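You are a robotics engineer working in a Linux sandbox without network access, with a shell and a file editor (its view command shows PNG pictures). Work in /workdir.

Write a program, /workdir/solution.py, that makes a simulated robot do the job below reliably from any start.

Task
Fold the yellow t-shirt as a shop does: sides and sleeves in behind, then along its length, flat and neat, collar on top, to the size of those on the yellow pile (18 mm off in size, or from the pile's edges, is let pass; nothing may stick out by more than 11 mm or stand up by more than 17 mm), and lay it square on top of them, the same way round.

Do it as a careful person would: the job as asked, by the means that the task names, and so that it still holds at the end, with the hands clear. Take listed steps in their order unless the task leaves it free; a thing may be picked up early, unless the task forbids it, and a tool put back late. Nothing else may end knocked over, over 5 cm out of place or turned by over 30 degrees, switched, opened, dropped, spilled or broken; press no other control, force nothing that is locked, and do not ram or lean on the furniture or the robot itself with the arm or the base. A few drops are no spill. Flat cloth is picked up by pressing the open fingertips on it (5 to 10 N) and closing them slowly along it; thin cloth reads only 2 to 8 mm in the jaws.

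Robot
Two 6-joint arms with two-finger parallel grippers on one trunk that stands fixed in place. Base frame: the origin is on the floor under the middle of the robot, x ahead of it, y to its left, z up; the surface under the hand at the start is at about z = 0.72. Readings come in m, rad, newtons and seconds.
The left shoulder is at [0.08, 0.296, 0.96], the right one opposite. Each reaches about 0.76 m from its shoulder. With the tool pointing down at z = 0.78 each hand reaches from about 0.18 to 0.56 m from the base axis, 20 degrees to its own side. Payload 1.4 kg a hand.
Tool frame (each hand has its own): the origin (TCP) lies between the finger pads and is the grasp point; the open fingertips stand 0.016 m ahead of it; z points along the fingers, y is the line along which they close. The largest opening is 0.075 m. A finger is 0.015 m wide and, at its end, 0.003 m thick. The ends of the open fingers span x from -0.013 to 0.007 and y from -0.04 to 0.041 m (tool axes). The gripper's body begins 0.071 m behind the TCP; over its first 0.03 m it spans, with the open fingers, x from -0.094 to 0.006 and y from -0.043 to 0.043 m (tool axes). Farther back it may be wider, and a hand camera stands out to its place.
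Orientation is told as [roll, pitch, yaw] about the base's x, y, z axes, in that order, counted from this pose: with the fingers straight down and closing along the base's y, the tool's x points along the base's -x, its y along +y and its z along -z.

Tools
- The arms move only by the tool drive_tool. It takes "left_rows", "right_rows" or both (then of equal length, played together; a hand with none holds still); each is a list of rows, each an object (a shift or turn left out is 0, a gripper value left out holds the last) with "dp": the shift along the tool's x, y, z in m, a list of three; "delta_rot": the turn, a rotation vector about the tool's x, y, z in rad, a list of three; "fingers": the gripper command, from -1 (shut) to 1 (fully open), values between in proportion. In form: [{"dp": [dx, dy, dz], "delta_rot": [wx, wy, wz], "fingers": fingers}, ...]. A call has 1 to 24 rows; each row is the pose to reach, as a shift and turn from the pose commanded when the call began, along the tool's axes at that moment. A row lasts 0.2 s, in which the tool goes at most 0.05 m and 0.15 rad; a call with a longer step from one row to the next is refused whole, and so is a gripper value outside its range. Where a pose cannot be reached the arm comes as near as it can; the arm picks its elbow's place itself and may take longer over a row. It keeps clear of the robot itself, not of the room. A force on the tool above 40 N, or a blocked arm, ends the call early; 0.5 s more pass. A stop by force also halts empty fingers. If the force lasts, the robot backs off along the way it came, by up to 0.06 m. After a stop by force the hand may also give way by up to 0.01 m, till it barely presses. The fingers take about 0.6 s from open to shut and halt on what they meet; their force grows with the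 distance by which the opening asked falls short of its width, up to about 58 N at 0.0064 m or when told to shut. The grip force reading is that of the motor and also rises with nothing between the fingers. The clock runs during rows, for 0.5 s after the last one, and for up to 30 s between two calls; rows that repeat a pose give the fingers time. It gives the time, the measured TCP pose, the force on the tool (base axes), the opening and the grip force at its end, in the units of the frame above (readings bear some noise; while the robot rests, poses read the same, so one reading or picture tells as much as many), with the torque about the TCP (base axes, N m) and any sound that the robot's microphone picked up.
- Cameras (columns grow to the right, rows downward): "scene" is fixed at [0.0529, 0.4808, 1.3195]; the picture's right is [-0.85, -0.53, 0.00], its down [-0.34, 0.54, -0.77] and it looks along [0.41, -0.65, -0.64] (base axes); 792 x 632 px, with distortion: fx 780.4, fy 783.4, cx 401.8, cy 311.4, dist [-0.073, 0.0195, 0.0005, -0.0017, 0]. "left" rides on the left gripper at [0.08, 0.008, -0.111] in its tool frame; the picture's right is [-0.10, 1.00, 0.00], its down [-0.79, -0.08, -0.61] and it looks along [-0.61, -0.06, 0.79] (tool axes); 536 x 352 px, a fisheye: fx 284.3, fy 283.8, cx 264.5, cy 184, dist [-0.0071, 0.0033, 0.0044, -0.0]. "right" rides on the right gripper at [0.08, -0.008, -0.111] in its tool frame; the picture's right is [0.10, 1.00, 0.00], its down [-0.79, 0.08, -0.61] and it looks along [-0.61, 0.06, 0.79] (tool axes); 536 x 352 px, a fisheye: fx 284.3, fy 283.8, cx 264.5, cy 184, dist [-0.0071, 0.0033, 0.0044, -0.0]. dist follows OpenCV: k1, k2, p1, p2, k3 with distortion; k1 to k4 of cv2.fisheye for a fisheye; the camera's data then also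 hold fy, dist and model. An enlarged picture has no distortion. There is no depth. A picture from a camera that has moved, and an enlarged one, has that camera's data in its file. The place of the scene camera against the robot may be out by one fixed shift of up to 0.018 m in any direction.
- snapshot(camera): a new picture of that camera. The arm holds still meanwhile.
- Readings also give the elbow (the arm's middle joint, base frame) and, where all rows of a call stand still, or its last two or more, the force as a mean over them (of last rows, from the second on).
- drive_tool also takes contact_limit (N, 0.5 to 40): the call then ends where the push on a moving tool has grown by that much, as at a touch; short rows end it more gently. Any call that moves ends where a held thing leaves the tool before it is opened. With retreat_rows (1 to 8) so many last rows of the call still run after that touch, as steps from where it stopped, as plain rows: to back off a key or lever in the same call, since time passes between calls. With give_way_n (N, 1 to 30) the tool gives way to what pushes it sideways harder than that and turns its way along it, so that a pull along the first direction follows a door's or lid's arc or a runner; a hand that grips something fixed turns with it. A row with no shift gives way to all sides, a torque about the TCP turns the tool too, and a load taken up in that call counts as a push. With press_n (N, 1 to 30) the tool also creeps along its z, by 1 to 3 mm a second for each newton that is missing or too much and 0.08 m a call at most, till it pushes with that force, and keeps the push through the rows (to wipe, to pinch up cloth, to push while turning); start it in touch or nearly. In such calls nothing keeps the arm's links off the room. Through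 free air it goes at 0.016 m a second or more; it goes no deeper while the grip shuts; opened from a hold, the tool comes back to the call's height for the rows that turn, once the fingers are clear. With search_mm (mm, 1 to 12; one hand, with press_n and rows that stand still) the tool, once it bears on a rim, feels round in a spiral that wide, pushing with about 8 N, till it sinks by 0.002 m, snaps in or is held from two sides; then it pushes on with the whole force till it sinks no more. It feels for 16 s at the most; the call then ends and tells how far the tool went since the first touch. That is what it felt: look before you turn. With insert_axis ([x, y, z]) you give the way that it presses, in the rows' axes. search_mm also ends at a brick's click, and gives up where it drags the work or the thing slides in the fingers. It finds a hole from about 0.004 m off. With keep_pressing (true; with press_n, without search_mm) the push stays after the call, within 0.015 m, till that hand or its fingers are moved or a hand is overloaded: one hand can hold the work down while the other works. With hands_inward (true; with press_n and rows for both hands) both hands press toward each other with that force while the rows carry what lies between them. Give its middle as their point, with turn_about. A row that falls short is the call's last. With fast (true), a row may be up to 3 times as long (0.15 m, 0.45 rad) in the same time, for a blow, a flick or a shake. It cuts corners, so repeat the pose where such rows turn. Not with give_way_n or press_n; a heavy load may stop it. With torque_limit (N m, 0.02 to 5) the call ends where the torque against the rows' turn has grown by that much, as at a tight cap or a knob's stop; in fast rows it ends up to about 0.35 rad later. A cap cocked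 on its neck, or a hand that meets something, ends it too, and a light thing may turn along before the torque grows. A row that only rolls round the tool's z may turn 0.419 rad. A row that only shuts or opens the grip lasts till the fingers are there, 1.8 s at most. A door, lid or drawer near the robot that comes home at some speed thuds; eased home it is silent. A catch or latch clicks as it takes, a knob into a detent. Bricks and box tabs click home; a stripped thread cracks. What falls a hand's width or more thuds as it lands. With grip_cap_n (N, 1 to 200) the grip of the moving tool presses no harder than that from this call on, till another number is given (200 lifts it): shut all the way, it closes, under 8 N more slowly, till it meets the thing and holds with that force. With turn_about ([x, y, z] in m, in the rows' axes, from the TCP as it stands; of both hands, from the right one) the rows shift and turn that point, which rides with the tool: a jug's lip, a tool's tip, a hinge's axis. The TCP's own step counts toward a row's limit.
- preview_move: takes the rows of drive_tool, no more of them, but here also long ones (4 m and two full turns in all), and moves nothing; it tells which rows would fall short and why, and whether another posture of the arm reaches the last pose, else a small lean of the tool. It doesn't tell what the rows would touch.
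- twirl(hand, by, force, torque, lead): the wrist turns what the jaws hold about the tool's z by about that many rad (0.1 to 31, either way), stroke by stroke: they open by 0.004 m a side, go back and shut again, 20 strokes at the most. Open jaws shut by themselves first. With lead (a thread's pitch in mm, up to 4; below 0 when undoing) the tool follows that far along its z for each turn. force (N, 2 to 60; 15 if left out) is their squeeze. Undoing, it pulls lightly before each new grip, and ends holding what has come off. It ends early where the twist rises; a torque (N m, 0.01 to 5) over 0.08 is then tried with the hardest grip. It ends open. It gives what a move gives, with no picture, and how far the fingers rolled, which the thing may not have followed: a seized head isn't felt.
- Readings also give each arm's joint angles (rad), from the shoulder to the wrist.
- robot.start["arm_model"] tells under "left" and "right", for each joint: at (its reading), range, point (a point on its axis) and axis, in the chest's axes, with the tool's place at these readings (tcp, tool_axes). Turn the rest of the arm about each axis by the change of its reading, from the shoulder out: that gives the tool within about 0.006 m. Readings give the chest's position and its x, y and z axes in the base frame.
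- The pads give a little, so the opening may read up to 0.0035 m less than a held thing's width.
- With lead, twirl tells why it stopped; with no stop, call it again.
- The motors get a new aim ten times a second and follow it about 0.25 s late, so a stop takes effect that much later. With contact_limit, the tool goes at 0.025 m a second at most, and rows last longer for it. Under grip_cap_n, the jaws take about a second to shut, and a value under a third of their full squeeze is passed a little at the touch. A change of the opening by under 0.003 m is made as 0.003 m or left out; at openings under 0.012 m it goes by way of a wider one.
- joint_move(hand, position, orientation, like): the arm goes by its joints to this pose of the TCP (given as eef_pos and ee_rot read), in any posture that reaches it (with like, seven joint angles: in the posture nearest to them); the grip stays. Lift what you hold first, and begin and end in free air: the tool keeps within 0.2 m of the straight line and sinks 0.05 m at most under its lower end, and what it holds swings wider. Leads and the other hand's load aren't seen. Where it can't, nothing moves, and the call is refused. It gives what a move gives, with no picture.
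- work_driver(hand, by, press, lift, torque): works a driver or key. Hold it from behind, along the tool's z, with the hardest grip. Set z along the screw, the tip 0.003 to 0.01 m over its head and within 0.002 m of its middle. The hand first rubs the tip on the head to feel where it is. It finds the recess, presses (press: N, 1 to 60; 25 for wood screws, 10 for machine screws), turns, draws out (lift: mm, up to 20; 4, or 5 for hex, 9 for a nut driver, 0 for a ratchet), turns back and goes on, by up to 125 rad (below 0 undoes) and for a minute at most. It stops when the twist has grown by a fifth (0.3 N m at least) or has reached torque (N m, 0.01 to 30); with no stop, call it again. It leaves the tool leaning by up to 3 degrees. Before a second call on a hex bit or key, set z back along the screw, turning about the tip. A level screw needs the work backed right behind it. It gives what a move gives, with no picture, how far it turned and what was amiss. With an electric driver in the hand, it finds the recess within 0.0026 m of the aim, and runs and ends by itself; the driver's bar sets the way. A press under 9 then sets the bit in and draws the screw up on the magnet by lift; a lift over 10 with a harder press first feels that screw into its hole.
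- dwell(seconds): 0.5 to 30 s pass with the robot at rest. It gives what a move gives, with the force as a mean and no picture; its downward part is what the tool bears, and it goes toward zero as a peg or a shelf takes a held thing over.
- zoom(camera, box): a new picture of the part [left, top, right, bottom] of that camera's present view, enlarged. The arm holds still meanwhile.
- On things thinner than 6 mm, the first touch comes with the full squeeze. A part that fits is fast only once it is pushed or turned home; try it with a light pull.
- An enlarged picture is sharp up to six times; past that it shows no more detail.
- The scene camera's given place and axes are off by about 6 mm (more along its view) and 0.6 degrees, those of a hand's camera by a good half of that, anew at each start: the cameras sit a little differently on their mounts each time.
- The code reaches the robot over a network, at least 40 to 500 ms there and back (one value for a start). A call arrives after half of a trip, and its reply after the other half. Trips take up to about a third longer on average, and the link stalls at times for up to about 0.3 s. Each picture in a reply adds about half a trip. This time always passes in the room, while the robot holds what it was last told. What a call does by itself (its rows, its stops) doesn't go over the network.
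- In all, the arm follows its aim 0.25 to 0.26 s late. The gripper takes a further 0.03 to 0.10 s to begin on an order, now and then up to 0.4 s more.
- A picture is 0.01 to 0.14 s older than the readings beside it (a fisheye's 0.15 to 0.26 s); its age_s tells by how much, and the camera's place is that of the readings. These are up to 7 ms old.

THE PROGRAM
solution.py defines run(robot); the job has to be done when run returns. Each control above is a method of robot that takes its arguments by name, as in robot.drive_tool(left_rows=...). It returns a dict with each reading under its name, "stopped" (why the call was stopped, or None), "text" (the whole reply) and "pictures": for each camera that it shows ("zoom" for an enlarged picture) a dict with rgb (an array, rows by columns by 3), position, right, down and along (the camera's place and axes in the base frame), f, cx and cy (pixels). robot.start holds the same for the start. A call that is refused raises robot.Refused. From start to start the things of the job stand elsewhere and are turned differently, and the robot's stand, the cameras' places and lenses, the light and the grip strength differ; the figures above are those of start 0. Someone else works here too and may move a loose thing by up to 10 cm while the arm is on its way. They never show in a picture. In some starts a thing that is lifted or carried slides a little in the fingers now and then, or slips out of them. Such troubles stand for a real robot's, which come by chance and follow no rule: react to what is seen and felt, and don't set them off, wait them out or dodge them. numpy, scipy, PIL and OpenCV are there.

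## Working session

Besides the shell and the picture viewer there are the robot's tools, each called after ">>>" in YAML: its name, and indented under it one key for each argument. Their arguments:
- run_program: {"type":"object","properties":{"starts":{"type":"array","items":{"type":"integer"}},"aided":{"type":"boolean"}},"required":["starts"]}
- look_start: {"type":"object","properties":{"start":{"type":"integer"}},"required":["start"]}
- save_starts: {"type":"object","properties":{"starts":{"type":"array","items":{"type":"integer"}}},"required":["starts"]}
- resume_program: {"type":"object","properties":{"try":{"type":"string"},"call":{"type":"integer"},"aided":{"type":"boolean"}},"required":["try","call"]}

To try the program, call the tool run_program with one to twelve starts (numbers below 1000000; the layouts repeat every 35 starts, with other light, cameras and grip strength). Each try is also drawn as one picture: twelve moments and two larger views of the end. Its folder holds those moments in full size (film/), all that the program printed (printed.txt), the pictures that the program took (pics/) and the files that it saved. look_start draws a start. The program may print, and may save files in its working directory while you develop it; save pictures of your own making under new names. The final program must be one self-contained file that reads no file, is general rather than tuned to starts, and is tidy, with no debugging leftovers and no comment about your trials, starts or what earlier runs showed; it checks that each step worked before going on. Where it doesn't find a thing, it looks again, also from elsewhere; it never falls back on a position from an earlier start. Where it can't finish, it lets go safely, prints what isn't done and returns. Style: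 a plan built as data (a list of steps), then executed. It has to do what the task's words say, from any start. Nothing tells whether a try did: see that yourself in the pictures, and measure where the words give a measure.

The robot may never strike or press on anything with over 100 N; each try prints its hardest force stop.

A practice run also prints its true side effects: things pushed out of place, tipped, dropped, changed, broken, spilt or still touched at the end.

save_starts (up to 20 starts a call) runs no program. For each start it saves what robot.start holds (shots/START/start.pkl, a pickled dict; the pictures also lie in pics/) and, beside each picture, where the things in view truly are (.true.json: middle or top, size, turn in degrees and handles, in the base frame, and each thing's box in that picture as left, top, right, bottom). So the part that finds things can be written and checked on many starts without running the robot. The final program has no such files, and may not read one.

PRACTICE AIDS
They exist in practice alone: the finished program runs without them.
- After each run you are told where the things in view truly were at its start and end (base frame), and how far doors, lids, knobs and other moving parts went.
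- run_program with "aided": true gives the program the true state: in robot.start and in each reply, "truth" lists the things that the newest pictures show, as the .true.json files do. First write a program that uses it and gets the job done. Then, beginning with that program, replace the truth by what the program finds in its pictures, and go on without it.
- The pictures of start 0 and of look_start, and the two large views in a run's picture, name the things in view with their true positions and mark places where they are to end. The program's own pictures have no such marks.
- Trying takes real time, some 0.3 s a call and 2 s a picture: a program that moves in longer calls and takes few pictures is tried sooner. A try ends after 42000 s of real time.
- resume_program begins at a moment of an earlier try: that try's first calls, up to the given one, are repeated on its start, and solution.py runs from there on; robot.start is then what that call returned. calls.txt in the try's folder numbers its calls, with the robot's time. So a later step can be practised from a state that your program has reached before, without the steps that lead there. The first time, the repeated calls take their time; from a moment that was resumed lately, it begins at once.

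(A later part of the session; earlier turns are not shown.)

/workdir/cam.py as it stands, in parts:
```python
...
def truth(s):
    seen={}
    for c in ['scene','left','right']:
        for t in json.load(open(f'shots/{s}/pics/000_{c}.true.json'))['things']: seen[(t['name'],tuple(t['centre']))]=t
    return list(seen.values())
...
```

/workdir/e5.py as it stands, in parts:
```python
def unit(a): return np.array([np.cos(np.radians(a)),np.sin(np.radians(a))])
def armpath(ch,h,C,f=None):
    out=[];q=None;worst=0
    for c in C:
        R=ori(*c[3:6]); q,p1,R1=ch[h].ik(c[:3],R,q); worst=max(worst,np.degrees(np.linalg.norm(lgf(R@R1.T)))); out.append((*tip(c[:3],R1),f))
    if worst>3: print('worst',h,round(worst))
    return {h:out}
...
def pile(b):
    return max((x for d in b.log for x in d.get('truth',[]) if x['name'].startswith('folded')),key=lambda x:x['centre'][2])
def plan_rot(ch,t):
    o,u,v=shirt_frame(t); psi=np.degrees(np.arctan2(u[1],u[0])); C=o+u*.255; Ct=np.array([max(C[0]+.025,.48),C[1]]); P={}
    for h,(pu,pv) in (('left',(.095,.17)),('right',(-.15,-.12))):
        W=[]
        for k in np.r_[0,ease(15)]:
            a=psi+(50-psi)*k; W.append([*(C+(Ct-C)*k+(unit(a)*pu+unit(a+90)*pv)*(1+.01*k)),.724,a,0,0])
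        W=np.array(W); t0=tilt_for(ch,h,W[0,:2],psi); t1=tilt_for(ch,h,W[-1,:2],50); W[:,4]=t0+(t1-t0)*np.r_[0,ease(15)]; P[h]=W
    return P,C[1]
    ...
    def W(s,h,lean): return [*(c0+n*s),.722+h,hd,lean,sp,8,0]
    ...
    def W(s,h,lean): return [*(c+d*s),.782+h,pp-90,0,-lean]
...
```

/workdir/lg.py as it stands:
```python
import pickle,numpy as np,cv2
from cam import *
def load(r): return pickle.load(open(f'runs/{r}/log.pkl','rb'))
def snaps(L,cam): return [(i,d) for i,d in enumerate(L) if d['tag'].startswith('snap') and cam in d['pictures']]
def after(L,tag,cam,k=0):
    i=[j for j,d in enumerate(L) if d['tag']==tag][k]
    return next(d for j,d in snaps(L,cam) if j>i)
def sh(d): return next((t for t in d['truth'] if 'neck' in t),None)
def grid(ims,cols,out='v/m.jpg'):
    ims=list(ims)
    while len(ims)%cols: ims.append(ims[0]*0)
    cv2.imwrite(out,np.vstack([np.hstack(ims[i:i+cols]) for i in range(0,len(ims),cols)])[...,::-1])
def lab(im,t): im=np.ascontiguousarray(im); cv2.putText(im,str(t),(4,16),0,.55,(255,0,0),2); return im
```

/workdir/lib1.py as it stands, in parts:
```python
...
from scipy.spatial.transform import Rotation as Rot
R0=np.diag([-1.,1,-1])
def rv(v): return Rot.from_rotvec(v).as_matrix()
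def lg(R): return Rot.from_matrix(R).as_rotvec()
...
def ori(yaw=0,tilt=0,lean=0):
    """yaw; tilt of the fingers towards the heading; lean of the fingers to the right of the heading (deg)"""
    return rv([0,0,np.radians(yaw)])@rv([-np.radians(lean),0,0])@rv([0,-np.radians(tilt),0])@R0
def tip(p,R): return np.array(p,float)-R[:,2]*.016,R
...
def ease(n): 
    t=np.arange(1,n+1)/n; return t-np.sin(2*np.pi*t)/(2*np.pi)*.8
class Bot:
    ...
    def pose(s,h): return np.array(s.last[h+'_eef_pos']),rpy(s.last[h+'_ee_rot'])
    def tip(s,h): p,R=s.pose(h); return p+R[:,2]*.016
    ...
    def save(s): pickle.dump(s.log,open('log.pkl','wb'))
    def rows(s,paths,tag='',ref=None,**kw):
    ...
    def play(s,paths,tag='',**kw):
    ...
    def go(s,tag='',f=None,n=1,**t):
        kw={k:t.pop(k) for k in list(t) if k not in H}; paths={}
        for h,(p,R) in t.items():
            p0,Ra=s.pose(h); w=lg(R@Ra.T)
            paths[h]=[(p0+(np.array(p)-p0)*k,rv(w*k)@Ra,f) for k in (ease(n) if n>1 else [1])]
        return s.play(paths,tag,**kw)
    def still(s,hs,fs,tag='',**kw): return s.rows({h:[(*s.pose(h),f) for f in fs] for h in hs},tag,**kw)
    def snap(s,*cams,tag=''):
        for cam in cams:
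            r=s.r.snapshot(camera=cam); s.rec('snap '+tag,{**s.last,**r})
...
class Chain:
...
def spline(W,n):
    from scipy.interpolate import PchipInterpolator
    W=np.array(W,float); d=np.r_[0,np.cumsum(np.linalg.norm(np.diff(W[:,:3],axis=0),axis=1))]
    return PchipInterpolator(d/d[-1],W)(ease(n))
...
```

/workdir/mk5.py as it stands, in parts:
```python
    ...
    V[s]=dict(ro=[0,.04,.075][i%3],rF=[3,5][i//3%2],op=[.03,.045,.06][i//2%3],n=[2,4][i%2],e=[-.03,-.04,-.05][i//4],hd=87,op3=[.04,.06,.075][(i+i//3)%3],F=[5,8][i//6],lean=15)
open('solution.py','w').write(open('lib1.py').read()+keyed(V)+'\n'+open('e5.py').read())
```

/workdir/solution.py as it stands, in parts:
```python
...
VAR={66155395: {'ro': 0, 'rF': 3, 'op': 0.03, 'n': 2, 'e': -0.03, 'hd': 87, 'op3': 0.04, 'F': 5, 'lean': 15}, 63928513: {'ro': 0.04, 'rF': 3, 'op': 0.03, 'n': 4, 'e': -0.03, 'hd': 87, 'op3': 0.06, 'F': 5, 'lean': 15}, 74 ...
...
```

View /workdir/v/m.jpg

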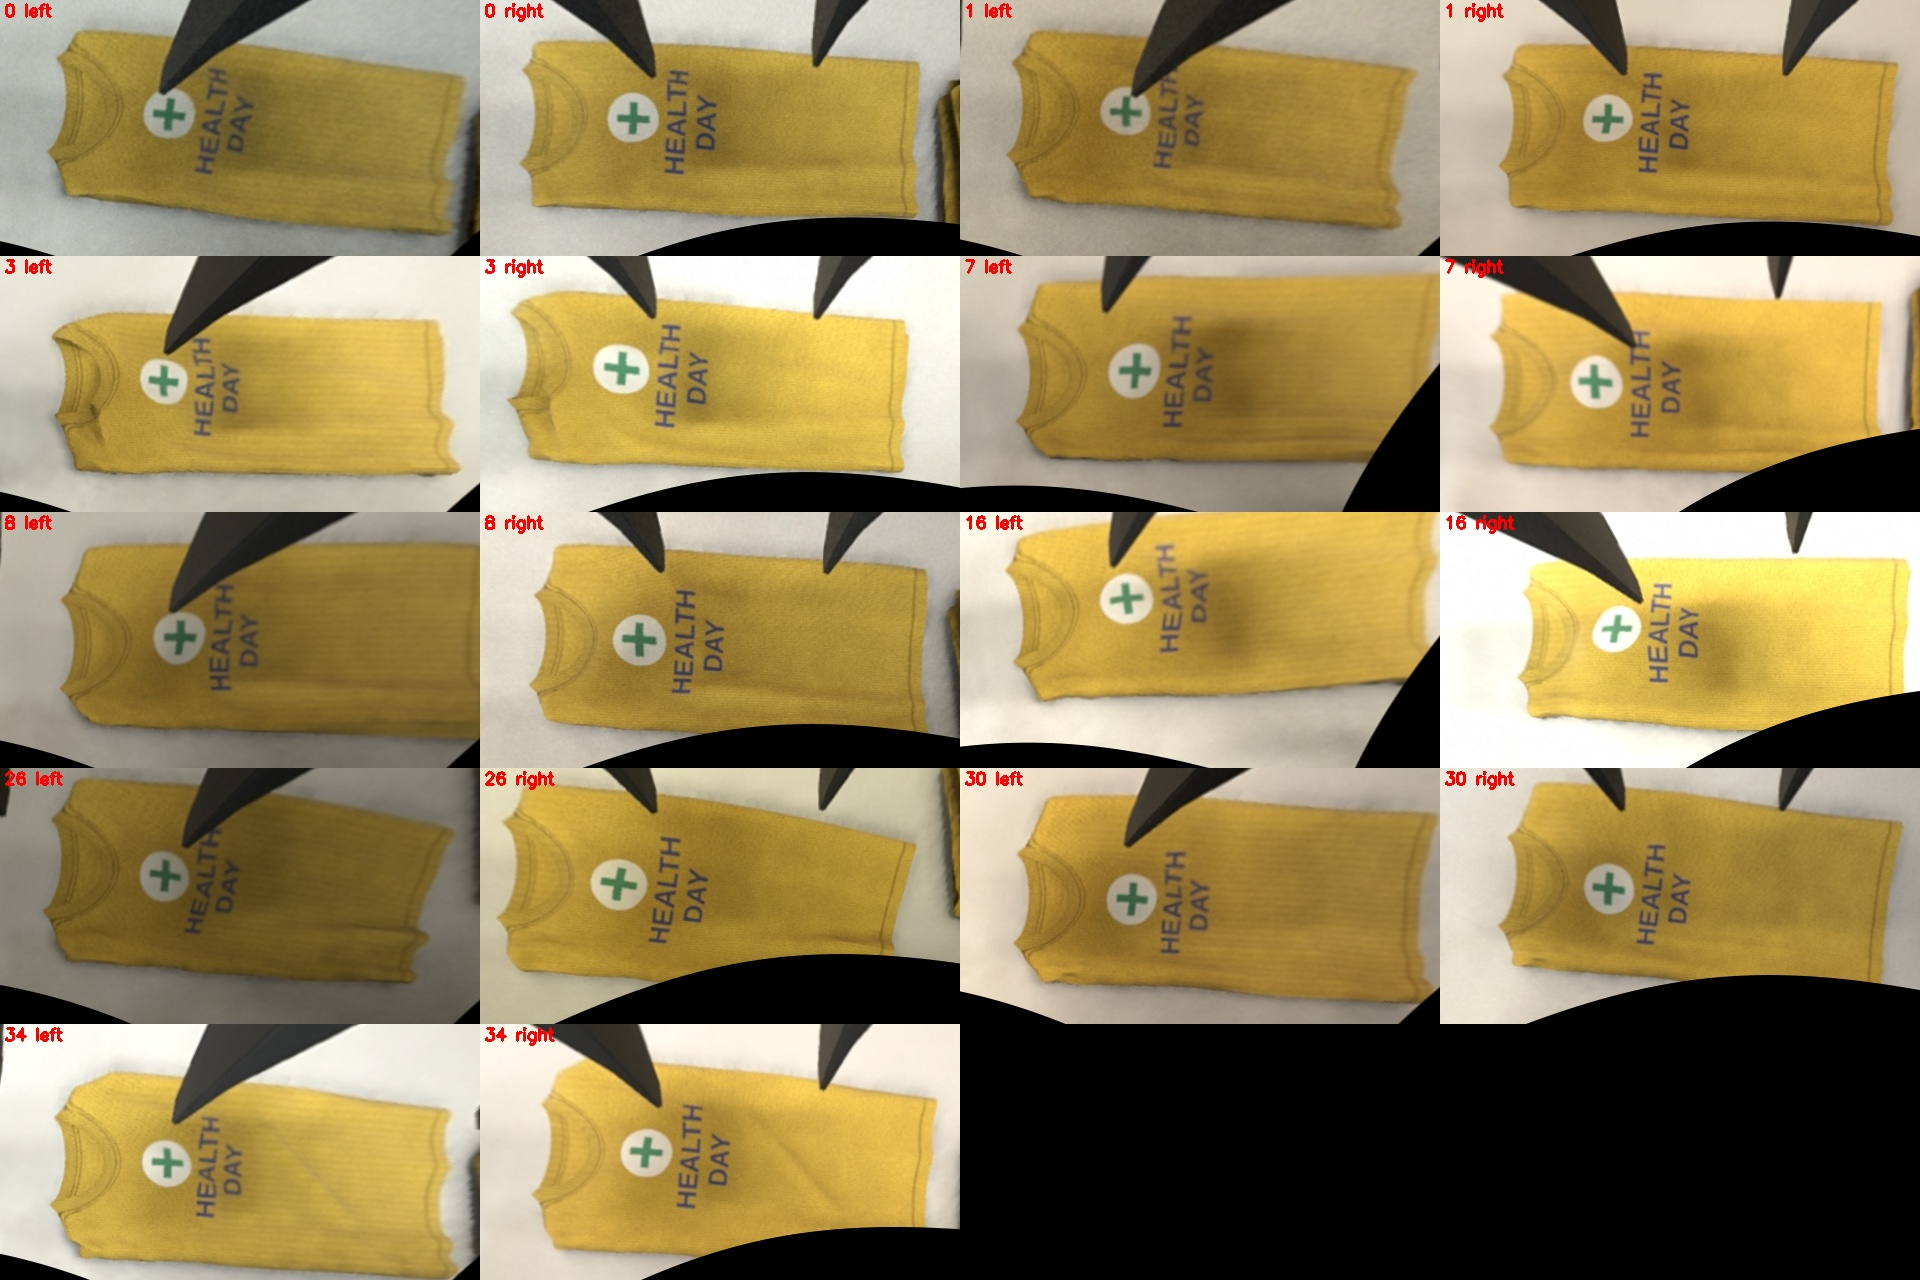

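```bash
cd /workdir; python3 - <<'E'
s=open('lib1.py').read()
s=s.replace("R0=np.diag([-1.,1,-1])","""import builtins
_f=open('log.txt','w')
def print(*a): builtins.print(*a,file=_f,flush=True)
say=builtins.print
R0=np.diag([-1.,1,-1])""",1)
open('lib1.py','w').write(s)
e=open('e5.py').read()
open('lib2.py','w').write(e[:e.index('def plan_rot')])
E
cat > p2.py <<'E'
def stack(b,tag):
    b.snap('right'); P=sorted((x for x in b.log[-1]['truth'] if x['name'].startswith('folded')),key=lambda x:x['centre'][2])
    say(tag,[(x['centre'],x['yaw']+90) for x in P],b.last['right_force'])
def main(b):
    robot=b.r; key=[x for x in robot.start['truth'] if 'neck' in x][0]['centre']; V=VAR[round(key[0],3),round(key[1],3)]; say(V)
    ch={h:Chain(robot.start['arm_model'][h]) for h in H}
    b.go('look',right=([.28,-.3,.99],ori(-10))); stack(b,'start')
    pl=pile(b); pp=pl['yaw']+90; c=np.array(pl['centre'][:2]); d=unit(pp); n=unit(pp+90)
    def line(p0,p1,z,R,k=10): return [(*tip([*(p0+(p1-p0)*t),z],R),None) for t in ease(k)]
    if V['kind']=='top':
        R=ori(V['yaw']); b.go('a',right=tip([*c,.84],R)); b.go('a',right=tip([*c,.79],R),n=3); b.still(['right'],[None]*6,'press',press_n=V['F'])
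        for mv in (np.array([.1,0]),np.array([-.1,0])):
            p,R=b.pose('right'); b.rows({'right':[(p+np.r_[mv*t,0],R,None) for t in ease(10)]},'drag',press_n=V['F']); stack(b,'drag')
        b.go('up',right=(b.pose('right')[0]+[0,0,.1],R)); stack(b,'end')
    else:
        for sg in (1,-1):
            R=ori(pp-90*sg,V['tilt']); p0=c-n*sg*.15; p1=c+n*sg*(-.1075-.007+.07)
            b.go('a',right=tip([*p0,.86],R)); b.go('a',right=tip([*p0,V['z']],R),n=4); b.play({'right':line(p0,p1,V['z'],R)},'push'); stack(b,'push')
            b.go('up',right=tip([*(p1-n*sg*.02),.86],R)); c=c+n*.07
def run(robot):
    b=Bot(robot)
    try: main(b)
    finally: b.save()
E
cat > mkvar.py <<'E'
from cam import truth
def keyed(d):
    out={}
    for s,v in d.items():
        c=[x for x in truth(s%35) if 'neck' in x][0]['centre']; out[round(c[0],3),round(c[1],3)]=v
    assert len(out)==len(d); return 'VAR='+repr(out)
def build(V,*files): open('solution.py','w').write(open('lib1.py').read()+open('lib2.py').read()+keyed(V)+'\n'+''.join(open(f).read() for f in files))
E
python3 - <<'E'
from mkvar import *
build({11:dict(kind='top',yaw=0,F=5),17:dict(kind='top',yaw=-90,F=12),20:dict(kind='side',tilt=0,z=.731),28:dict(kind='side',tilt=-15,z=.731),27:dict(kind='side',tilt=0,z=.77)},'p2.py')
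E
```

```text
(no output)
```

>>> run_program:
  starts: [11,17,20,28,27]
  aided: true

```text
start 11: the program ran to its end; ended at 14 s after 11 calls; force stops 0; side effects: none; picture: runs/011_start11/film.png
truly, at the start (base frame, m): yellow t-shirt middle [0.467, 0.023, 0.722], its own corners (two of the hem, then the upper outer ends) [[0.238, 0.243, 0.722], [0.183, -0.118, 0.723], [0.551, -0.267, 0.723], [0.633, 0.276, 0.723]], the middle of its top edge [0.688, -0.01, 0.722], 100% lying open; red tape gun middle [0.364, 0.464, 0.749], turned 10.0 degrees; folded yellow t-shirt middle [0.359, -0.447, 0.772], turned -91.0 degrees; folded yellow t-shirt middle [0.369, -0.449, 0.751], turned -90.0 degrees
truly, at the end (base frame, m): yellow t-shirt middle [0.467, 0.023, 0.722], its own corners (two of the hem, then the upper outer ends) [[0.238, 0.243, 0.722], [0.183, -0.118, 0.723], [0.551, -0.267, 0.723], [0.633, 0.276, 0.723]], the middle of its top edge [0.688, -0.01, 0.722], 100% lying open; folded yellow t-shirt middle [0.36, -0.438, 0.772], turned -106.0 degrees; folded yellow t-shirt middle [0.368, -0.449, 0.751], turned -104.0 degrees; folded yellow t-shirt middle [0.363, -0.44, 0.73], turned -107.0 degrees; red tape gun middle [0.364, 0.464, 0.749], turned 10.0 degrees
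{'kind': 'top', 'yaw': 0, 'F': 5}
start [([0.362, -0.445, 0.73], -2.0), ([0.369, -0.449, 0.751], 0.0), ([0.359, -0.447, 0.772], -1.0)] [-2.7, -0.2, -1.6]
drag [([0.431, -0.442, 0.73], -18.0), ([0.435, -0.451, 0.751], -15.0), ([0.428, -0.441, 0.77], -16.0)] [-5.4, 0.4, 5.2]
drag [([0.364, -0.44, 0.73], -17.0), ([0.369, -0.448, 0.751], -15.0), ([0.361, -0.438, 0.769], -16.0)] [7.0, -0.2, 8.2]
end [([0.363, -0.44, 0.73], -17.0), ([0.368, -0.449, 0.751], -14.0), ([0.36, -0.438, 0.772], -16.0)] [-1.1, 0.8, -1.9]

start 17: the program ran to its end; ended at 16 s after 11 calls; force stops 0; side effects: none; picture: runs/011_start17/film.png
truly, at the start (base frame, m): yellow t-shirt middle [0.449, 0.065, 0.722], its own corners (two of the hem, then the upper outer ends) [[0.177, 0.229, 0.722], [0.203, -0.135, 0.723], [0.595, -0.199, 0.723], [0.556, 0.348, 0.723]], the middle of its top edge [0.672, 0.081, 0.722], 100% lying open; folded yellow t-shirt middle [0.325, -0.448, 0.772], turned -94.0 degrees; folded yellow t-shirt middle [0.334, -0.452, 0.751], turned -92.0 degrees; folded yellow t-shirt middle [0.329, -0.449, 0.73], turned -95.0 degrees; red tape gun middle [0.364, 0.464, 0.749], turned 10.0 degrees
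truly, at the end (base frame, m): yellow t-shirt middle [0.449, 0.065, 0.722], its own corners (two of the hem, then the upper outer ends) [[0.177, 0.229, 0.722], [0.203, -0.135, 0.723], [0.595, -0.199, 0.723], [0.556, 0.348, 0.723]], the middle of its top edge [0.672, 0.081, 0.722], 100% lying open; folded yellow t-shirt middle [0.348, -0.443, 0.772], turned -94.0 degrees; folded yellow t-shirt middle [0.356, -0.447, 0.751], turned -93.0 degrees; folded yellow t-shirt middle [0.35, -0.444, 0.73], turned -95.0 degrees; red tape gun middle [0.364, 0.464, 0.749], turned 10.0 degrees
{'kind': 'top', 'yaw': -90, 'F': 12}
start [([0.329, -0.449, 0.73], -5.0), ([0.334, -0.452, 0.751], -2.0), ([0.325, -0.448, 0.772], -4.0)] [0.8, -0.1, 1.3]
drag [([0.408, -0.438, 0.73], -4.0), ([0.414, -0.442, 0.751], -1.0), ([0.406, -0.439, 0.769], -3.0)] [-6.4, 0.2, 15.1]
drag [([0.358, -0.444, 0.73], -5.0), ([0.364, -0.448, 0.751], -3.0), ([0.356, -0.443, 0.769], -4.0)] [4.9, -0.2, 18.2]
end [([0.35, -0.444, 0.73], -5.0), ([0.356, -0.447, 0.751], -3.0), ([0.348, -0.443, 0.772], -4.0)] [-3.1, 1.5, -0.8]

start 20: the program ran to its end; ended at 16 s after 12 calls; force stops 0; side effects: ht pile was pushed out of place; picture: runs/011_start20/film.png
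truly, at the start (base frame, m): yellow t-shirt middle [0.466, 0.045, 0.722], its own corners (two of the hem, then the upper outer ends) [[0.18, 0.183, 0.722], [0.239, -0.177, 0.723], [0.635, -0.205, 0.723], [0.547, 0.337, 0.723]], the middle of its top edge [0.687, 0.081, 0.722], 100% lying open; folded yellow t-shirt middle [0.366, -0.451, 0.772], turned -88.0 degrees; folded yellow t-shirt middle [0.379, -0.449, 0.751], turned -87.0 degrees; folded yellow t-shirt middle [0.371, -0.446, 0.73], turned -89.0 degrees; red tape gun middle [0.364, 0.464, 0.749], turned 10.0 degrees
truly, at the end (base frame, m): yellow t-shirt middle [0.466, 0.045, 0.722], its own corners (two of the hem, then the upper outer ends) [[0.18, 0.183, 0.722], [0.239, -0.177, 0.723], [0.635, -0.205, 0.723], [0.547, 0.337, 0.723]], the middle of its top edge [0.687, 0.081, 0.722], 100% lying open; folded yellow t-shirt middle [0.355, -0.377, 0.772], turned -83.0 degrees; folded yellow t-shirt middle [0.368, -0.372, 0.751], turned -82.0 degrees; folded yellow t-shirt middle [0.364, -0.374, 0.73], turned -85.0 degrees; red tape gun middle [0.364, 0.464, 0.749], turned 10.0 degrees
{'kind': 'side', 'tilt': 0, 'z': 0.731}
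start [([0.371, -0.446, 0.73], 1.0), ([0.379, -0.449, 0.751], 3.0), ([0.366, -0.451, 0.772], 2.0)] [-2.6, -0.1, -2.0]
push [([0.364, -0.374, 0.73], 5.0), ([0.368, -0.372, 0.751], 8.0), ([0.355, -0.378, 0.772], 7.0)] [2.7, -2.8, -0.8]
push [([0.364, -0.374, 0.73], 5.0), ([0.368, -0.372, 0.751], 8.0), ([0.355, -0.377, 0.772], 7.0)] [1.5, -2.2, -0.1]

start 28: the program ran to its end; ended at 21 s after 12 calls; force stops 0; side effects: none; picture: runs/011_start28/film.png
truly, at the start (base frame, m): yellow t-shirt middle [0.487, 0.04, 0.722], its own corners (two of the hem, then the upper outer ends) [[0.252, 0.253, 0.722], [0.206, -0.109, 0.723], [0.578, -0.248, 0.723], [0.647, 0.296, 0.723]], the middle of its top edge [0.709, 0.011, 0.722], 100% lying open; folded yellow t-shirt middle [0.314, -0.41, 0.772], turned -96.0 degrees; folded yellow t-shirt middle [0.322, -0.417, 0.751], turned -95.0 degrees; folded yellow t-shirt middle [0.317, -0.413, 0.73], turned -97.0 degrees; red tape gun middle [0.364, 0.464, 0.749], turned 10.0 degrees
truly, at the end (base frame, m): yellow t-shirt middle [0.487, 0.04, 0.722], its own corners (two of the hem, then the upper outer ends) [[0.252, 0.253, 0.722], [0.206, -0.109, 0.723], [0.578, -0.248, 0.723], [0.647, 0.296, 0.723]], the middle of its top edge [0.709, 0.011, 0.722], 100% lying open; folded yellow t-shirt middle [0.318, -0.401, 0.772], turned -103.0 degrees; folded yellow t-shirt middle [0.327, -0.413, 0.751], turned -103.0 degrees; folded yellow t-shirt middle [0.321, -0.409, 0.73], turned -104.0 degrees; red tape gun middle [0.364, 0.464, 0.749], turned 10.0 degrees
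{'kind': 'side', 'tilt': -15, 'z': 0.731}
start [([0.317, -0.413, 0.73], -7.0), ([0.322, -0.417, 0.751], -5.0), ([0.314, -0.41, 0.772], -6.0)] [1.7, 0.7, 0.7]
push [([0.327, -0.361, 0.73], -8.0), ([0.333, -0.362, 0.751], -6.0), ([0.324, -0.354, 0.772], -7.0)] [1.1, -3.1, 0.3]
push [([0.321, -0.409, 0.73], -14.0), ([0.327, -0.413, 0.751], -13.0), ([0.318, -0.401, 0.772], -13.0)] [1.5, 1.4, -2.0]

start 27: the program ran to its end; ended at 15 s after 13 calls; force stops 0; side effects: ht pile was pushed out of place; picture: runs/011_start27/film.png
truly, at the start (base frame, m): yellow t-shirt middle [0.475, 0.024, 0.722], its own corners (two of the hem, then the upper outer ends) [[0.223, 0.218, 0.722], [0.208, -0.147, 0.723], [0.59, -0.255, 0.723], [0.613, 0.293, 0.723]], the middle of its top edge [0.699, 0.015, 0.722], 100% lying open; folded yellow t-shirt middle [0.383, -0.418, 0.772], turned -93.0 degrees; folded yellow t-shirt middle [0.392, -0.421, 0.751], turned -92.0 degrees; folded yellow t-shirt middle [0.386, -0.418, 0.73], turned -94.0 degrees; red tape gun middle [0.364, 0.464, 0.749], turned 10.0 degrees
truly, at the end (base frame, m): yellow t-shirt middle [0.475, 0.024, 0.722], its own corners (two of the hem, then the upper outer ends) [[0.223, 0.218, 0.722], [0.208, -0.147, 0.723], [0.59, -0.255, 0.723], [0.613, 0.293, 0.723]], the middle of its top edge [0.699, 0.015, 0.722], 100% lying open; folded yellow t-shirt middle [0.38, -0.355, 0.772], turned -88.0 degrees; folded yellow t-shirt middle [0.392, -0.418, 0.751], turned -91.0 degrees; folded yellow t-shirt middle [0.386, -0.416, 0.73], turned -94.0 degrees; red tape gun middle [0.364, 0.464, 0.749], turned 10.0 degrees
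{'kind': 'side', 'tilt': 0, 'z': 0.77}
start [([0.386, -0.418, 0.73], -4.0), ([0.392, -0.421, 0.751], -2.0), ([0.383, -0.418, 0.772], -3.0)] [-2.9, 0.8, -2.2]
push [([0.386, -0.416, 0.73], -4.0), ([0.392, -0.418, 0.751], -1.0), ([0.38, -0.355, 0.772], 2.0)] [2.3, -1.6, -1.2]
push [([0.386, -0.416, 0.73], -4.0), ([0.392, -0.418, 0.751], -1.0), ([0.38, -0.355, 0.772], 2.0)] [-1.6, 0.9, 0.2]
```

```bash
cd /workdir; python3 - <<'E'
from lg import *
for s in [0,1,3,7,8,13,16,19,26,30,34]:
    L=load(f'010_start{s}'); o=[]
    V=open(f'runs/010_start{s}/printed.txt').readline().strip()
    for i,d in enumerate(L):
        if d['tag']=='close': o.append((round(d['clock']-L[i-1]['clock'],1),d['left_opening'],d['left_grip_force'],d['right_opening'],d['right_grip_force']))
    print(s,V[21:50],o[0],[ (d['tag'],d['left_opening'],d['right_opening']) for d in L if d['tag'] in('lay2',)], [d['tag']+':'+d['stopped'][:80] for d in L if d.get('stopped') and not d['tag'].startswith('snap')])
E
cat >> lib2.py <<'E'
def bar3(ch,C,f=None):
    """rows x,y,z,heading,lean,span,tiltL,tiltR; the fold line lies across the heading"""
    out={}
    for h,sg in (('left',1),('right',-1)):
        out.update(armpath(ch,h,[np.r_[c[:2]+sg*unit(c[3]+90)*c[5]/2,c[2],c[3]-sg*90,c[6 if sg>0 else 7],-sg*c[4]] for c in np.array(C,float)],f))
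    return out
E
cat > p3.py <<'E'
def prev(b,P):
    a={}
    for h,path in P.items():
        p0,Rc=b.pose(h); a[h+'_rows']=[{'dp':list(map(float,Rc.T@(p-p0))),'delta_rot':list(map(float,lg(Rc.T@R)))} for p,R,f in path]
    try: return b.r.preview_move(**a)['text'].replace('\n',' ')
    except b.r.Refused as e: return 'REF '+str(e)
def run(robot):
    b=Bot(robot); ch={h:Chain(robot.start['arm_model'][h]) for h in H}
    b.play(bar3(ch,[[.38,.1,.87,0,5,.3,25,25]]))
    for tl,tr in ((10,10),(15,15),(20,20),(25,25),(30,10),(35,5),(30,20)):
        print('P span',tl,tr,prev(b,bar3(ch,[[.43,.115,.735,0,0,sp,tl,tr] for sp in np.arange(.24,.115,-.01)])))
    for yp in (-.14,-.19,-.24):
        for pp in (-12,0,12):
            for tl,tr in ((25,20),(35,10)):
                c=np.array([.385,yp]); d=unit(pp); W=lambda s,h,l,t=0:[*(c+d*s),.782+h,pp,l,.165,tl+t,tr]
                print('P lay',yp,pp,tl,tr,prev(b,bar3(ch,spline([[.43,.115,.735,0,0,.165,tl,tr],[.43,.1,.9,0,12,.165,tl,tr],[.45,.03,1.06,0,35,.165,tl,tr],W(.135,.29,45,5),W(.128,.245,42,5),W(0,.125,28),W(-.09,.045,20),W(-.118,.022,20)],24))))
E
python3 -c "
from mkvar import *
build({},'p3.py')"
```

```text
0 p': 0.03, 'n': 2, 'e': -0.03, (6.7, 0.0044, 9.7, 0.0041, 17.0) [('lay2', 0.0041, 0.0039)] []
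1  'op': 0.03, 'n': 4, 'e': -0. (3.5, 0.0029, 50.2, 0.0032, 48.7) [('lay2', 0.0029, 0.0029)] []
3 , 'op': 0.045, 'n': 2, 'e': - (6.8, 0.0027, 51.9, 0.0042, 11.7) [('lay2', 0.0025, 0.0039)] []
7  'op': 0.06, 'n': 2, 'e': -0. (11.2, 0.0044, 16.0, 0.0041, 50.1) [('lay2', 0.0044, 0.0037)] []
8 , 'op': 0.06, 'n': 4, 'e': -0 (11.9, 0.0034, 59.6, 0.006, 8.3) [('lay2', 0.0034, 0.0058)] []
13 p': 0.03, 'n': 2, 'e': -0.04, (2.3, 0.0029, 51.8, 0.0, 40.3) [] []
16  'op': 0.03, 'n': 4, 'e': -0. (7.4, 0.003, 59.0, 0.003, 58.9) [('lay2', 0.0027, 0.0027)] []
19 , 'op': 0.045, 'n': 2, 'e': - (6.8, 0.0046, 10.4, 0.0, 46.5) [] []
26 p': 0.045, 'n': 4, 'e': -0.05 (8.8, 0.0038, 40.1, 0.0038, 17.6) [('lay2', 0.0036, 0.0036)] ['b:stopped in row 1 (left hand): the force on the tool passed its limit at 40 N (th']
30  'op': 0.06, 'n': 2, 'e': -0. (8.1, 0.0047, 56.1, 0.0037, 56.2) [('lay2', 0.0043, 0.0037)] []
34 , 'op': 0.06, 'n': 4, 'e': -0 (3.2, 0.0036, 57.9, 0.0028, 57.7) [('lay2', 0.0032, 0.0028)] []
```

>>> run_program:
  starts: [5]
  aided: true

```text
start 5: the program ran to its end; ended at 8 s after 26 calls; force stops 0; side effects: none; picture: runs/012_start5/film.png
truly, at the start (base frame, m): yellow t-shirt middle [0.42, -0.006, 0.722], its own corners (two of the hem, then the upper outer ends) [[0.163, 0.18, 0.722], [0.158, -0.185, 0.723], [0.543, -0.282, 0.723], [0.551, 0.266, 0.723]], the middle of its top edge [0.644, -0.01, 0.722], 100% lying open; folded yellow t-shirt middle [0.328, -0.399, 0.772], turned -76.0 degrees; folded yellow t-shirt middle [0.34, -0.393, 0.751], turned -75.0 degrees; folded yellow t-shirt middle [0.333, -0.389, 0.73], turned -78.0 degrees; red tape gun middle [0.364, 0.464, 0.749], turned 10.0 degrees
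truly, at the end (base frame, m): yellow t-shirt middle [0.42, -0.006, 0.722], its own corners (two of the hem, then the upper outer ends) [[0.163, 0.18, 0.722], [0.158, -0.185, 0.723], [0.543, -0.282, 0.723], [0.551, 0.266, 0.723]], the middle of its top edge [0.644, -0.01, 0.722], 100% lying open; red tape gun middle [0.364, 0.464, 0.749], turned 10.0 degrees; folded yellow t-shirt middle [0.328, -0.399, 0.772], turned -76.0 degrees; folded yellow t-shirt middle [0.34, -0.393, 0.751], turned -75.0 degrees; folded yellow t-shirt middle [0.333, -0.389, 0.73], turned -78.0 degrees
```

```bash
cd /workdir; cut -c1-330 runs/012_start5/log.txt
```

```text
 t=3.1 real=5 
     left tip [0.3805 0.2499 0.8706] err [ 0.5 -0.1  0.6] rerr [-0.  -0.1  0.3] F [0.9, -0.5, 0.8] open 0.075 0.1
     right tip [ 0.3808 -0.0503  0.8697] err [ 0.8 -0.2 -0.2] rerr [-0.2  0.2 -0.2] F [-4.6, -3.1, -0.6] open 0.075 0.1
P span 10 10 left hand would fall short: row 10 (row 10: the arm would meet the other arm; short by 0.005 m and 0.0 rad; another posture of the arm reaches the last pose)
P span 15 15 every row is in reach
P span 20 20 every row is in reach
P span 25 25 every row is in reach
P span 30 10 every row is in reach
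P span 35 5 every row is in reach
P span 30 20 every row is in reach
P lay -0.14 -12 25 20 every row is in reach
P lay -0.14 -12 35 10 every row is in reach
P lay -0.14 0 25 20 every row is in reach
P lay -0.14 0 35 10 every row is in reach
P lay -0.14 12 25 20 every row is in reach
P lay -0.14 12 35 10 left hand would fall short: row 24 (row 24: the arm would meet the robot's body; short by 0.004 m and 0.0 rad; no clear posture reaches the last pose from here; it does with the tool turned by [0.0, 0.227, -0.14] rad about the base axes)
P lay -0.19 -12 25 20 every row is in reach
P lay -0.19 -12 35 10 every row is in reach
P lay -0.19 0 25 20 every row is in reach
P lay -0.19 0 35 10 every row is in reach
P lay -0.19 12 25 20 every row is in reach
P lay -0.19 12 35 10 every row is in reach
worst left 7
P lay -0.24 -12 25 20 every row is in reach
P lay -0.24 -12 35 10 every row is in reach
P lay -0.24 0 25 20 every row is in reach
P lay -0.24 0 35 10 every row is in reach
worst right 9
P lay -0.24 12 25 20 every row is in reach
P lay -0.24 12 35 10 left hand would fall short: row 24 (row 24: the arm would meet the robot's body; short by 0.004 m and 0.0 rad; no clear posture reaches the last pose from here; it does with the tool turned by [0.0, 0.227, -0.14] rad about the base axes)
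```

```bash
cd /workdir && ls && cat lib1.py && cat lib2.py
```

```text
cam.py
e1.py
e2.py
e3.py
e4.py
e5.py
fake.py
kin.py
lg.py
lib0.py
lib1.py
lib2.py
mk5.py
mkvar.py
mont.py
p1.py
p2.py
p3.py
pics
runs
shots
solution.py
start0
t1.py
tfake.py
tmp
truths.py
v
import numpy as np, pickle, time
from scipy.spatial.transform import Rotation as Rot
import builtins
_f=open('log.txt','w')
def print(*a): builtins.print(*a,file=_f,flush=True)
say=builtins.print
R0=np.diag([-1.,1,-1])
def rv(v): return Rot.from_rotvec(v).as_matrix()
def lg(R): return Rot.from_matrix(R).as_rotvec()
def rpy(r): return Rot.from_euler('xyz',r).as_matrix()@R0
H=('left','right')
def ori(yaw=0,tilt=0,lean=0):
    """yaw; tilt of the fingers towards the heading; lean of the fingers to the right of the heading (deg)"""
    return rv([0,0,np.radians(yaw)])@rv([-np.radians(lean),0,0])@rv([0,-np.radians(tilt),0])@R0
def tip(p,R): return np.array(p,float)-R[:,2]*.016,R
def fing(w): return 2*w/.075-1
def ease(n): 
    t=np.arange(1,n+1)/n; return t-np.sin(2*np.pi*t)/(2*np.pi)*.8
class Bot:
    def __init__(s,robot):
        s.r=robot; s.last=robot.start; s.log=[]; s.t0=time.time(); s.rec('start',robot.start)
    def pose(s,h): return np.array(s.last[h+'_eef_pos']),rpy(s.last[h+'_ee_rot'])
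    def tip(s,h): p,R=s.pose(h); return p+R[:,2]*.016
    def rec(s,tag,r,**kw):
        d=dict(r); d['tag']=tag; d.update(kw); s.log.append(d)
    def save(s): pickle.dump(s.log,open('log.pkl','wb'))
    def rows(s,paths,tag='',ref=None,**kw):
        a={}
        for h,path in paths.items():
            p0,Rc=ref[h] if ref else s.pose(h); rows=[]
            for p,R,f in path:
                row={'dp':list(map(float,Rc.T@(p-p0))),'delta_rot':list(map(float,lg(Rc.T@R)))}
                if f is not None: row['fingers']=float(f)
                rows.append(row)
            a[h+'_rows']=rows
        r=s.r.drive_tool(**a,**kw); s.last=r; s.rec(tag,r)
        print(f"{tag} t={r['clock']:.1f} real={time.time()-s.t0:.0f}",r['stopped'] or '')
        for h in paths:
            print('    ',h,'tip',np.round(s.tip(h),4),'err',np.round((s.pose(h)[0]-paths[h][-1][0])*1e3,1),'rerr',np.round(np.degrees(lg(s.pose(h)[1]@paths[h][-1][1].T)),1),'F',r[h+'_force'],'open',r[h+'_opening'],r[h+'_grip_force'])
        for l in r['text'].split('\n'):
            if 'reach' in l or 'sound' in l or 'left the' in l or 'leant' in l: print('    >>',l)
        return r
    def play(s,paths,tag='',**kw):
        out={h:[] for h in paths}; prev={h:s.pose(h) for h in paths}; n=len(next(iter(paths.values())))
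        for i in range(n):
            k=int(np.ceil(max(max(np.linalg.norm(paths[h][i][0]-prev[h][0])/.048,np.linalg.norm(lg(paths[h][i][1]@prev[h][1].T))/.145,1e-6) for h in paths)))
            for h in paths:
                p,R,f=paths[h][i]; w=lg(R@prev[h][1].T)
                out[h]+=[(prev[h][0]+(p-prev[h][0])*j/k,rv(w*j/k)@prev[h][1],f) for j in range(1,k+1)]; prev[h]=(p,R)
        n=len(next(iter(out.values()))); ref=None
        for i in range(0,n,24):
            r=s.rows({h:q[i:i+24] for h,q in out.items()},tag,ref,**kw)
            if r['stopped']:break
            ref={h:q[min(n,i+24)-1][:2] for h,q in out.items()}
        return r
    def go(s,tag='',f=None,n=1,**t):
        kw={k:t.pop(k) for k in list(t) if k not in H}; paths={}
        for h,(p,R) in t.items():
            p0,Ra=s.pose(h); w=lg(R@Ra.T)
            paths[h]=[(p0+(np.array(p)-p0)*k,rv(w*k)@Ra,f) for k in (ease(n) if n>1 else [1])]
        return s.play(paths,tag,**kw)
    def still(s,hs,fs,tag='',**kw): return s.rows({h:[(*s.pose(h),f) for f in fs] for h in hs},tag,**kw)
    def snap(s,*cams,tag=''):
        for cam in cams:
            r=s.r.snapshot(camera=cam); s.rec('snap '+tag,{**s.last,**r})
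def shirt_frame(t):
    c=np.array(t['own_corners'])[:,:2]; o=(c[0]+c[1])/2; u=(c[2]+c[3])/2-o; u/=np.linalg.norm(u); return o,u,np.array([-u[1],u[0]])
def bar(c,tilts):
    """c = x,y,z,heading,lean,span"""
    d=np.array([np.cos(np.radians(c[3])),np.sin(np.radians(c[3])),0])*c[5]/2
    return {'left':tip(c[:3]+d,ori(c[3],tilts[0],c[4])),'right':tip(c[:3]-d,ori(c[3],tilts[1],c[4]))}
def rod(a,t):
    c,s=np.cos(t),np.sin(t); x,y,z=a; k=1-c
    return np.array([[c+x*x*k,x*y*k-z*s,x*z*k+y*s],[x*y*k+z*s,c+y*y*k,y*z*k-x*s],[x*z*k-y*s,y*z*k+x*s,c+z*z*k]])
def lgf(R):
    w=np.array([R[2,1]-R[1,2],R[0,2]-R[2,0],R[1,0]-R[0,1]])/2; s=np.linalg.norm(w); c=(np.trace(R)-1)/2
    return w if s<1e-9 else w*np.arctan2(s,c)/s
class Chain:
    def __init__(s,m,chest=(0,0,.96)):
        k=[0,1,3,4,5,6]
        s.at=np.array(m['at'])[k];s.pt=np.array(m['point'])[k]+chest;s.ax=np.array(m['axis'])[k];s.R=np.array(m['tool_axes']).T;s.rng=np.array(m['range'])[k]+[.06,-.06]
        s.ax=s.ax/np.linalg.norm(s.ax,axis=1,keepdims=True); u,_,vt=np.linalg.svd(s.R); s.R=u@vt; s.tip=np.array(m['tcp'])+chest+s.R[:,2]*.016
        s.rng[2,0]=.45
    def fk(s,q):
        R=np.eye(3);t=np.zeros(3);P=np.zeros((6,3));A=np.zeros((6,3))
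        for i in range(6):
            P[i]=R@s.pt[i]+t;A[i]=R@s.ax[i]; R=R@rod(s.ax[i],q[i]-s.at[i]); t=P[i]-R@s.pt[i]
        return R@s.tip+t,R@s.R,P,A
    def ik(s,p,R,q=None):
        q=np.array(s.at if q is None else q,float); w=.02
        for it in range(40):
            p1,R1,P,A=s.fk(q); e=np.r_[p-p1,w*lgf(R@R1.T)]; J=np.vstack([np.cross(A,p1-P).T,w*A.T]); free=np.ones(6,bool)
            for _ in range(3):
                Jf=J*free; dq=np.linalg.solve(Jf.T@Jf+2e-5*np.eye(6),Jf.T@e)
                hit=free&(((q<=s.rng[:,0]+1e-9)&(dq<0))|((q>=s.rng[:,1]-1e-9)&(dq>0)))
                if not hit.any():break
                free&=~hit
            m=np.abs(dq).max(); q=np.clip(q+dq*min(1,.3/max(m,1e-9)),s.rng[:,0],s.rng[:,1])
            if m<1e-3:break
        p1,R1,_,_=s.fk(q); return q,p1,R1
def spline(W,n):
    from scipy.interpolate import PchipInterpolator
    W=np.array(W,float); d=np.r_[0,np.cumsum(np.linalg.norm(np.diff(W[:,:3],axis=0),axis=1))]
    return PchipInterpolator(d/d[-1],W)(ease(n))
def barpath(ch,C,f=None):
    out={h:[] for h in H}; q={h:None for h in H}; worst={h:0 for h in H}
    for c in C:
        d=np.array([np.cos(np.radians(c[3])),np.sin(np.radians(c[3])),0])*c[5]/2
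        for h,p,R in (('left',c[:3]+d,ori(c[3],c[6],c[4])),('right',c[:3]-d,ori(c[3],c[7],c[4]))):
            q[h],p1,R1=ch[h].ik(p,R,q[h]); worst[h]=max(worst[h],np.degrees(np.linalg.norm(lgf(R@R1.T)))); out[h].append((*tip(p,R1),f))
    print('worst rot',worst); return out
def unit(a): return np.array([np.cos(np.radians(a)),np.sin(np.radians(a))])
def armpath(ch,h,C,f=None):
    out=[];q=None;worst=0
    for c in C:
        R=ori(*c[3:6]); q,p1,R1=ch[h].ik(c[:3],R,q); worst=max(worst,np.degrees(np.linalg.norm(lgf(R@R1.T)))); out.append((*tip(c[:3],R1),f))
    if worst>3: print('worst',h,round(worst))
    return {h:out}
def tilt_for(ch,h,p,yaw,z=.76):
    for tl in range(0,45,3):
        R=ori(yaw,tl); q,p1,R1=ch[h].ik(np.r_[p,z],R)
        if np.linalg.norm(lgf(R@R1.T))<.01: break
    return tl
def shut(b,hs,op,n,press=5):
    b.still(hs,list(np.linspace(fing(op),-1,n+1)[1:])+[-1],'close',press_n=press)
    return all(b.last[h+'_opening']>.0012 for h in hs)
def shirt(b):
    for d in b.log[::-1]:
        if 'pictures' in d and d['pictures']:
            for t in d.get('truth',[]):
                if 'neck' in t: return t
def pile(b):
    return max((x for d in b.log for x in d.get('truth',[]) if x['name'].startswith('folded')),key=lambda x:x['centre'][2])
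def bar3(ch,C,f=None):
    """rows x,y,z,heading,lean,span,tiltL,tiltR; the fold line lies across the heading"""
    out={}
    for h,sg in (('left',1),('right',-1)):
        out.update(armpath(ch,h,[np.r_[c[:2]+sg*unit(c[3]+90)*c[5]/2,c[2],c[3]-sg*90,c[6 if sg>0 else 7],-sg*c[4]] for c in np.array(C,float)],f))
    return out
```

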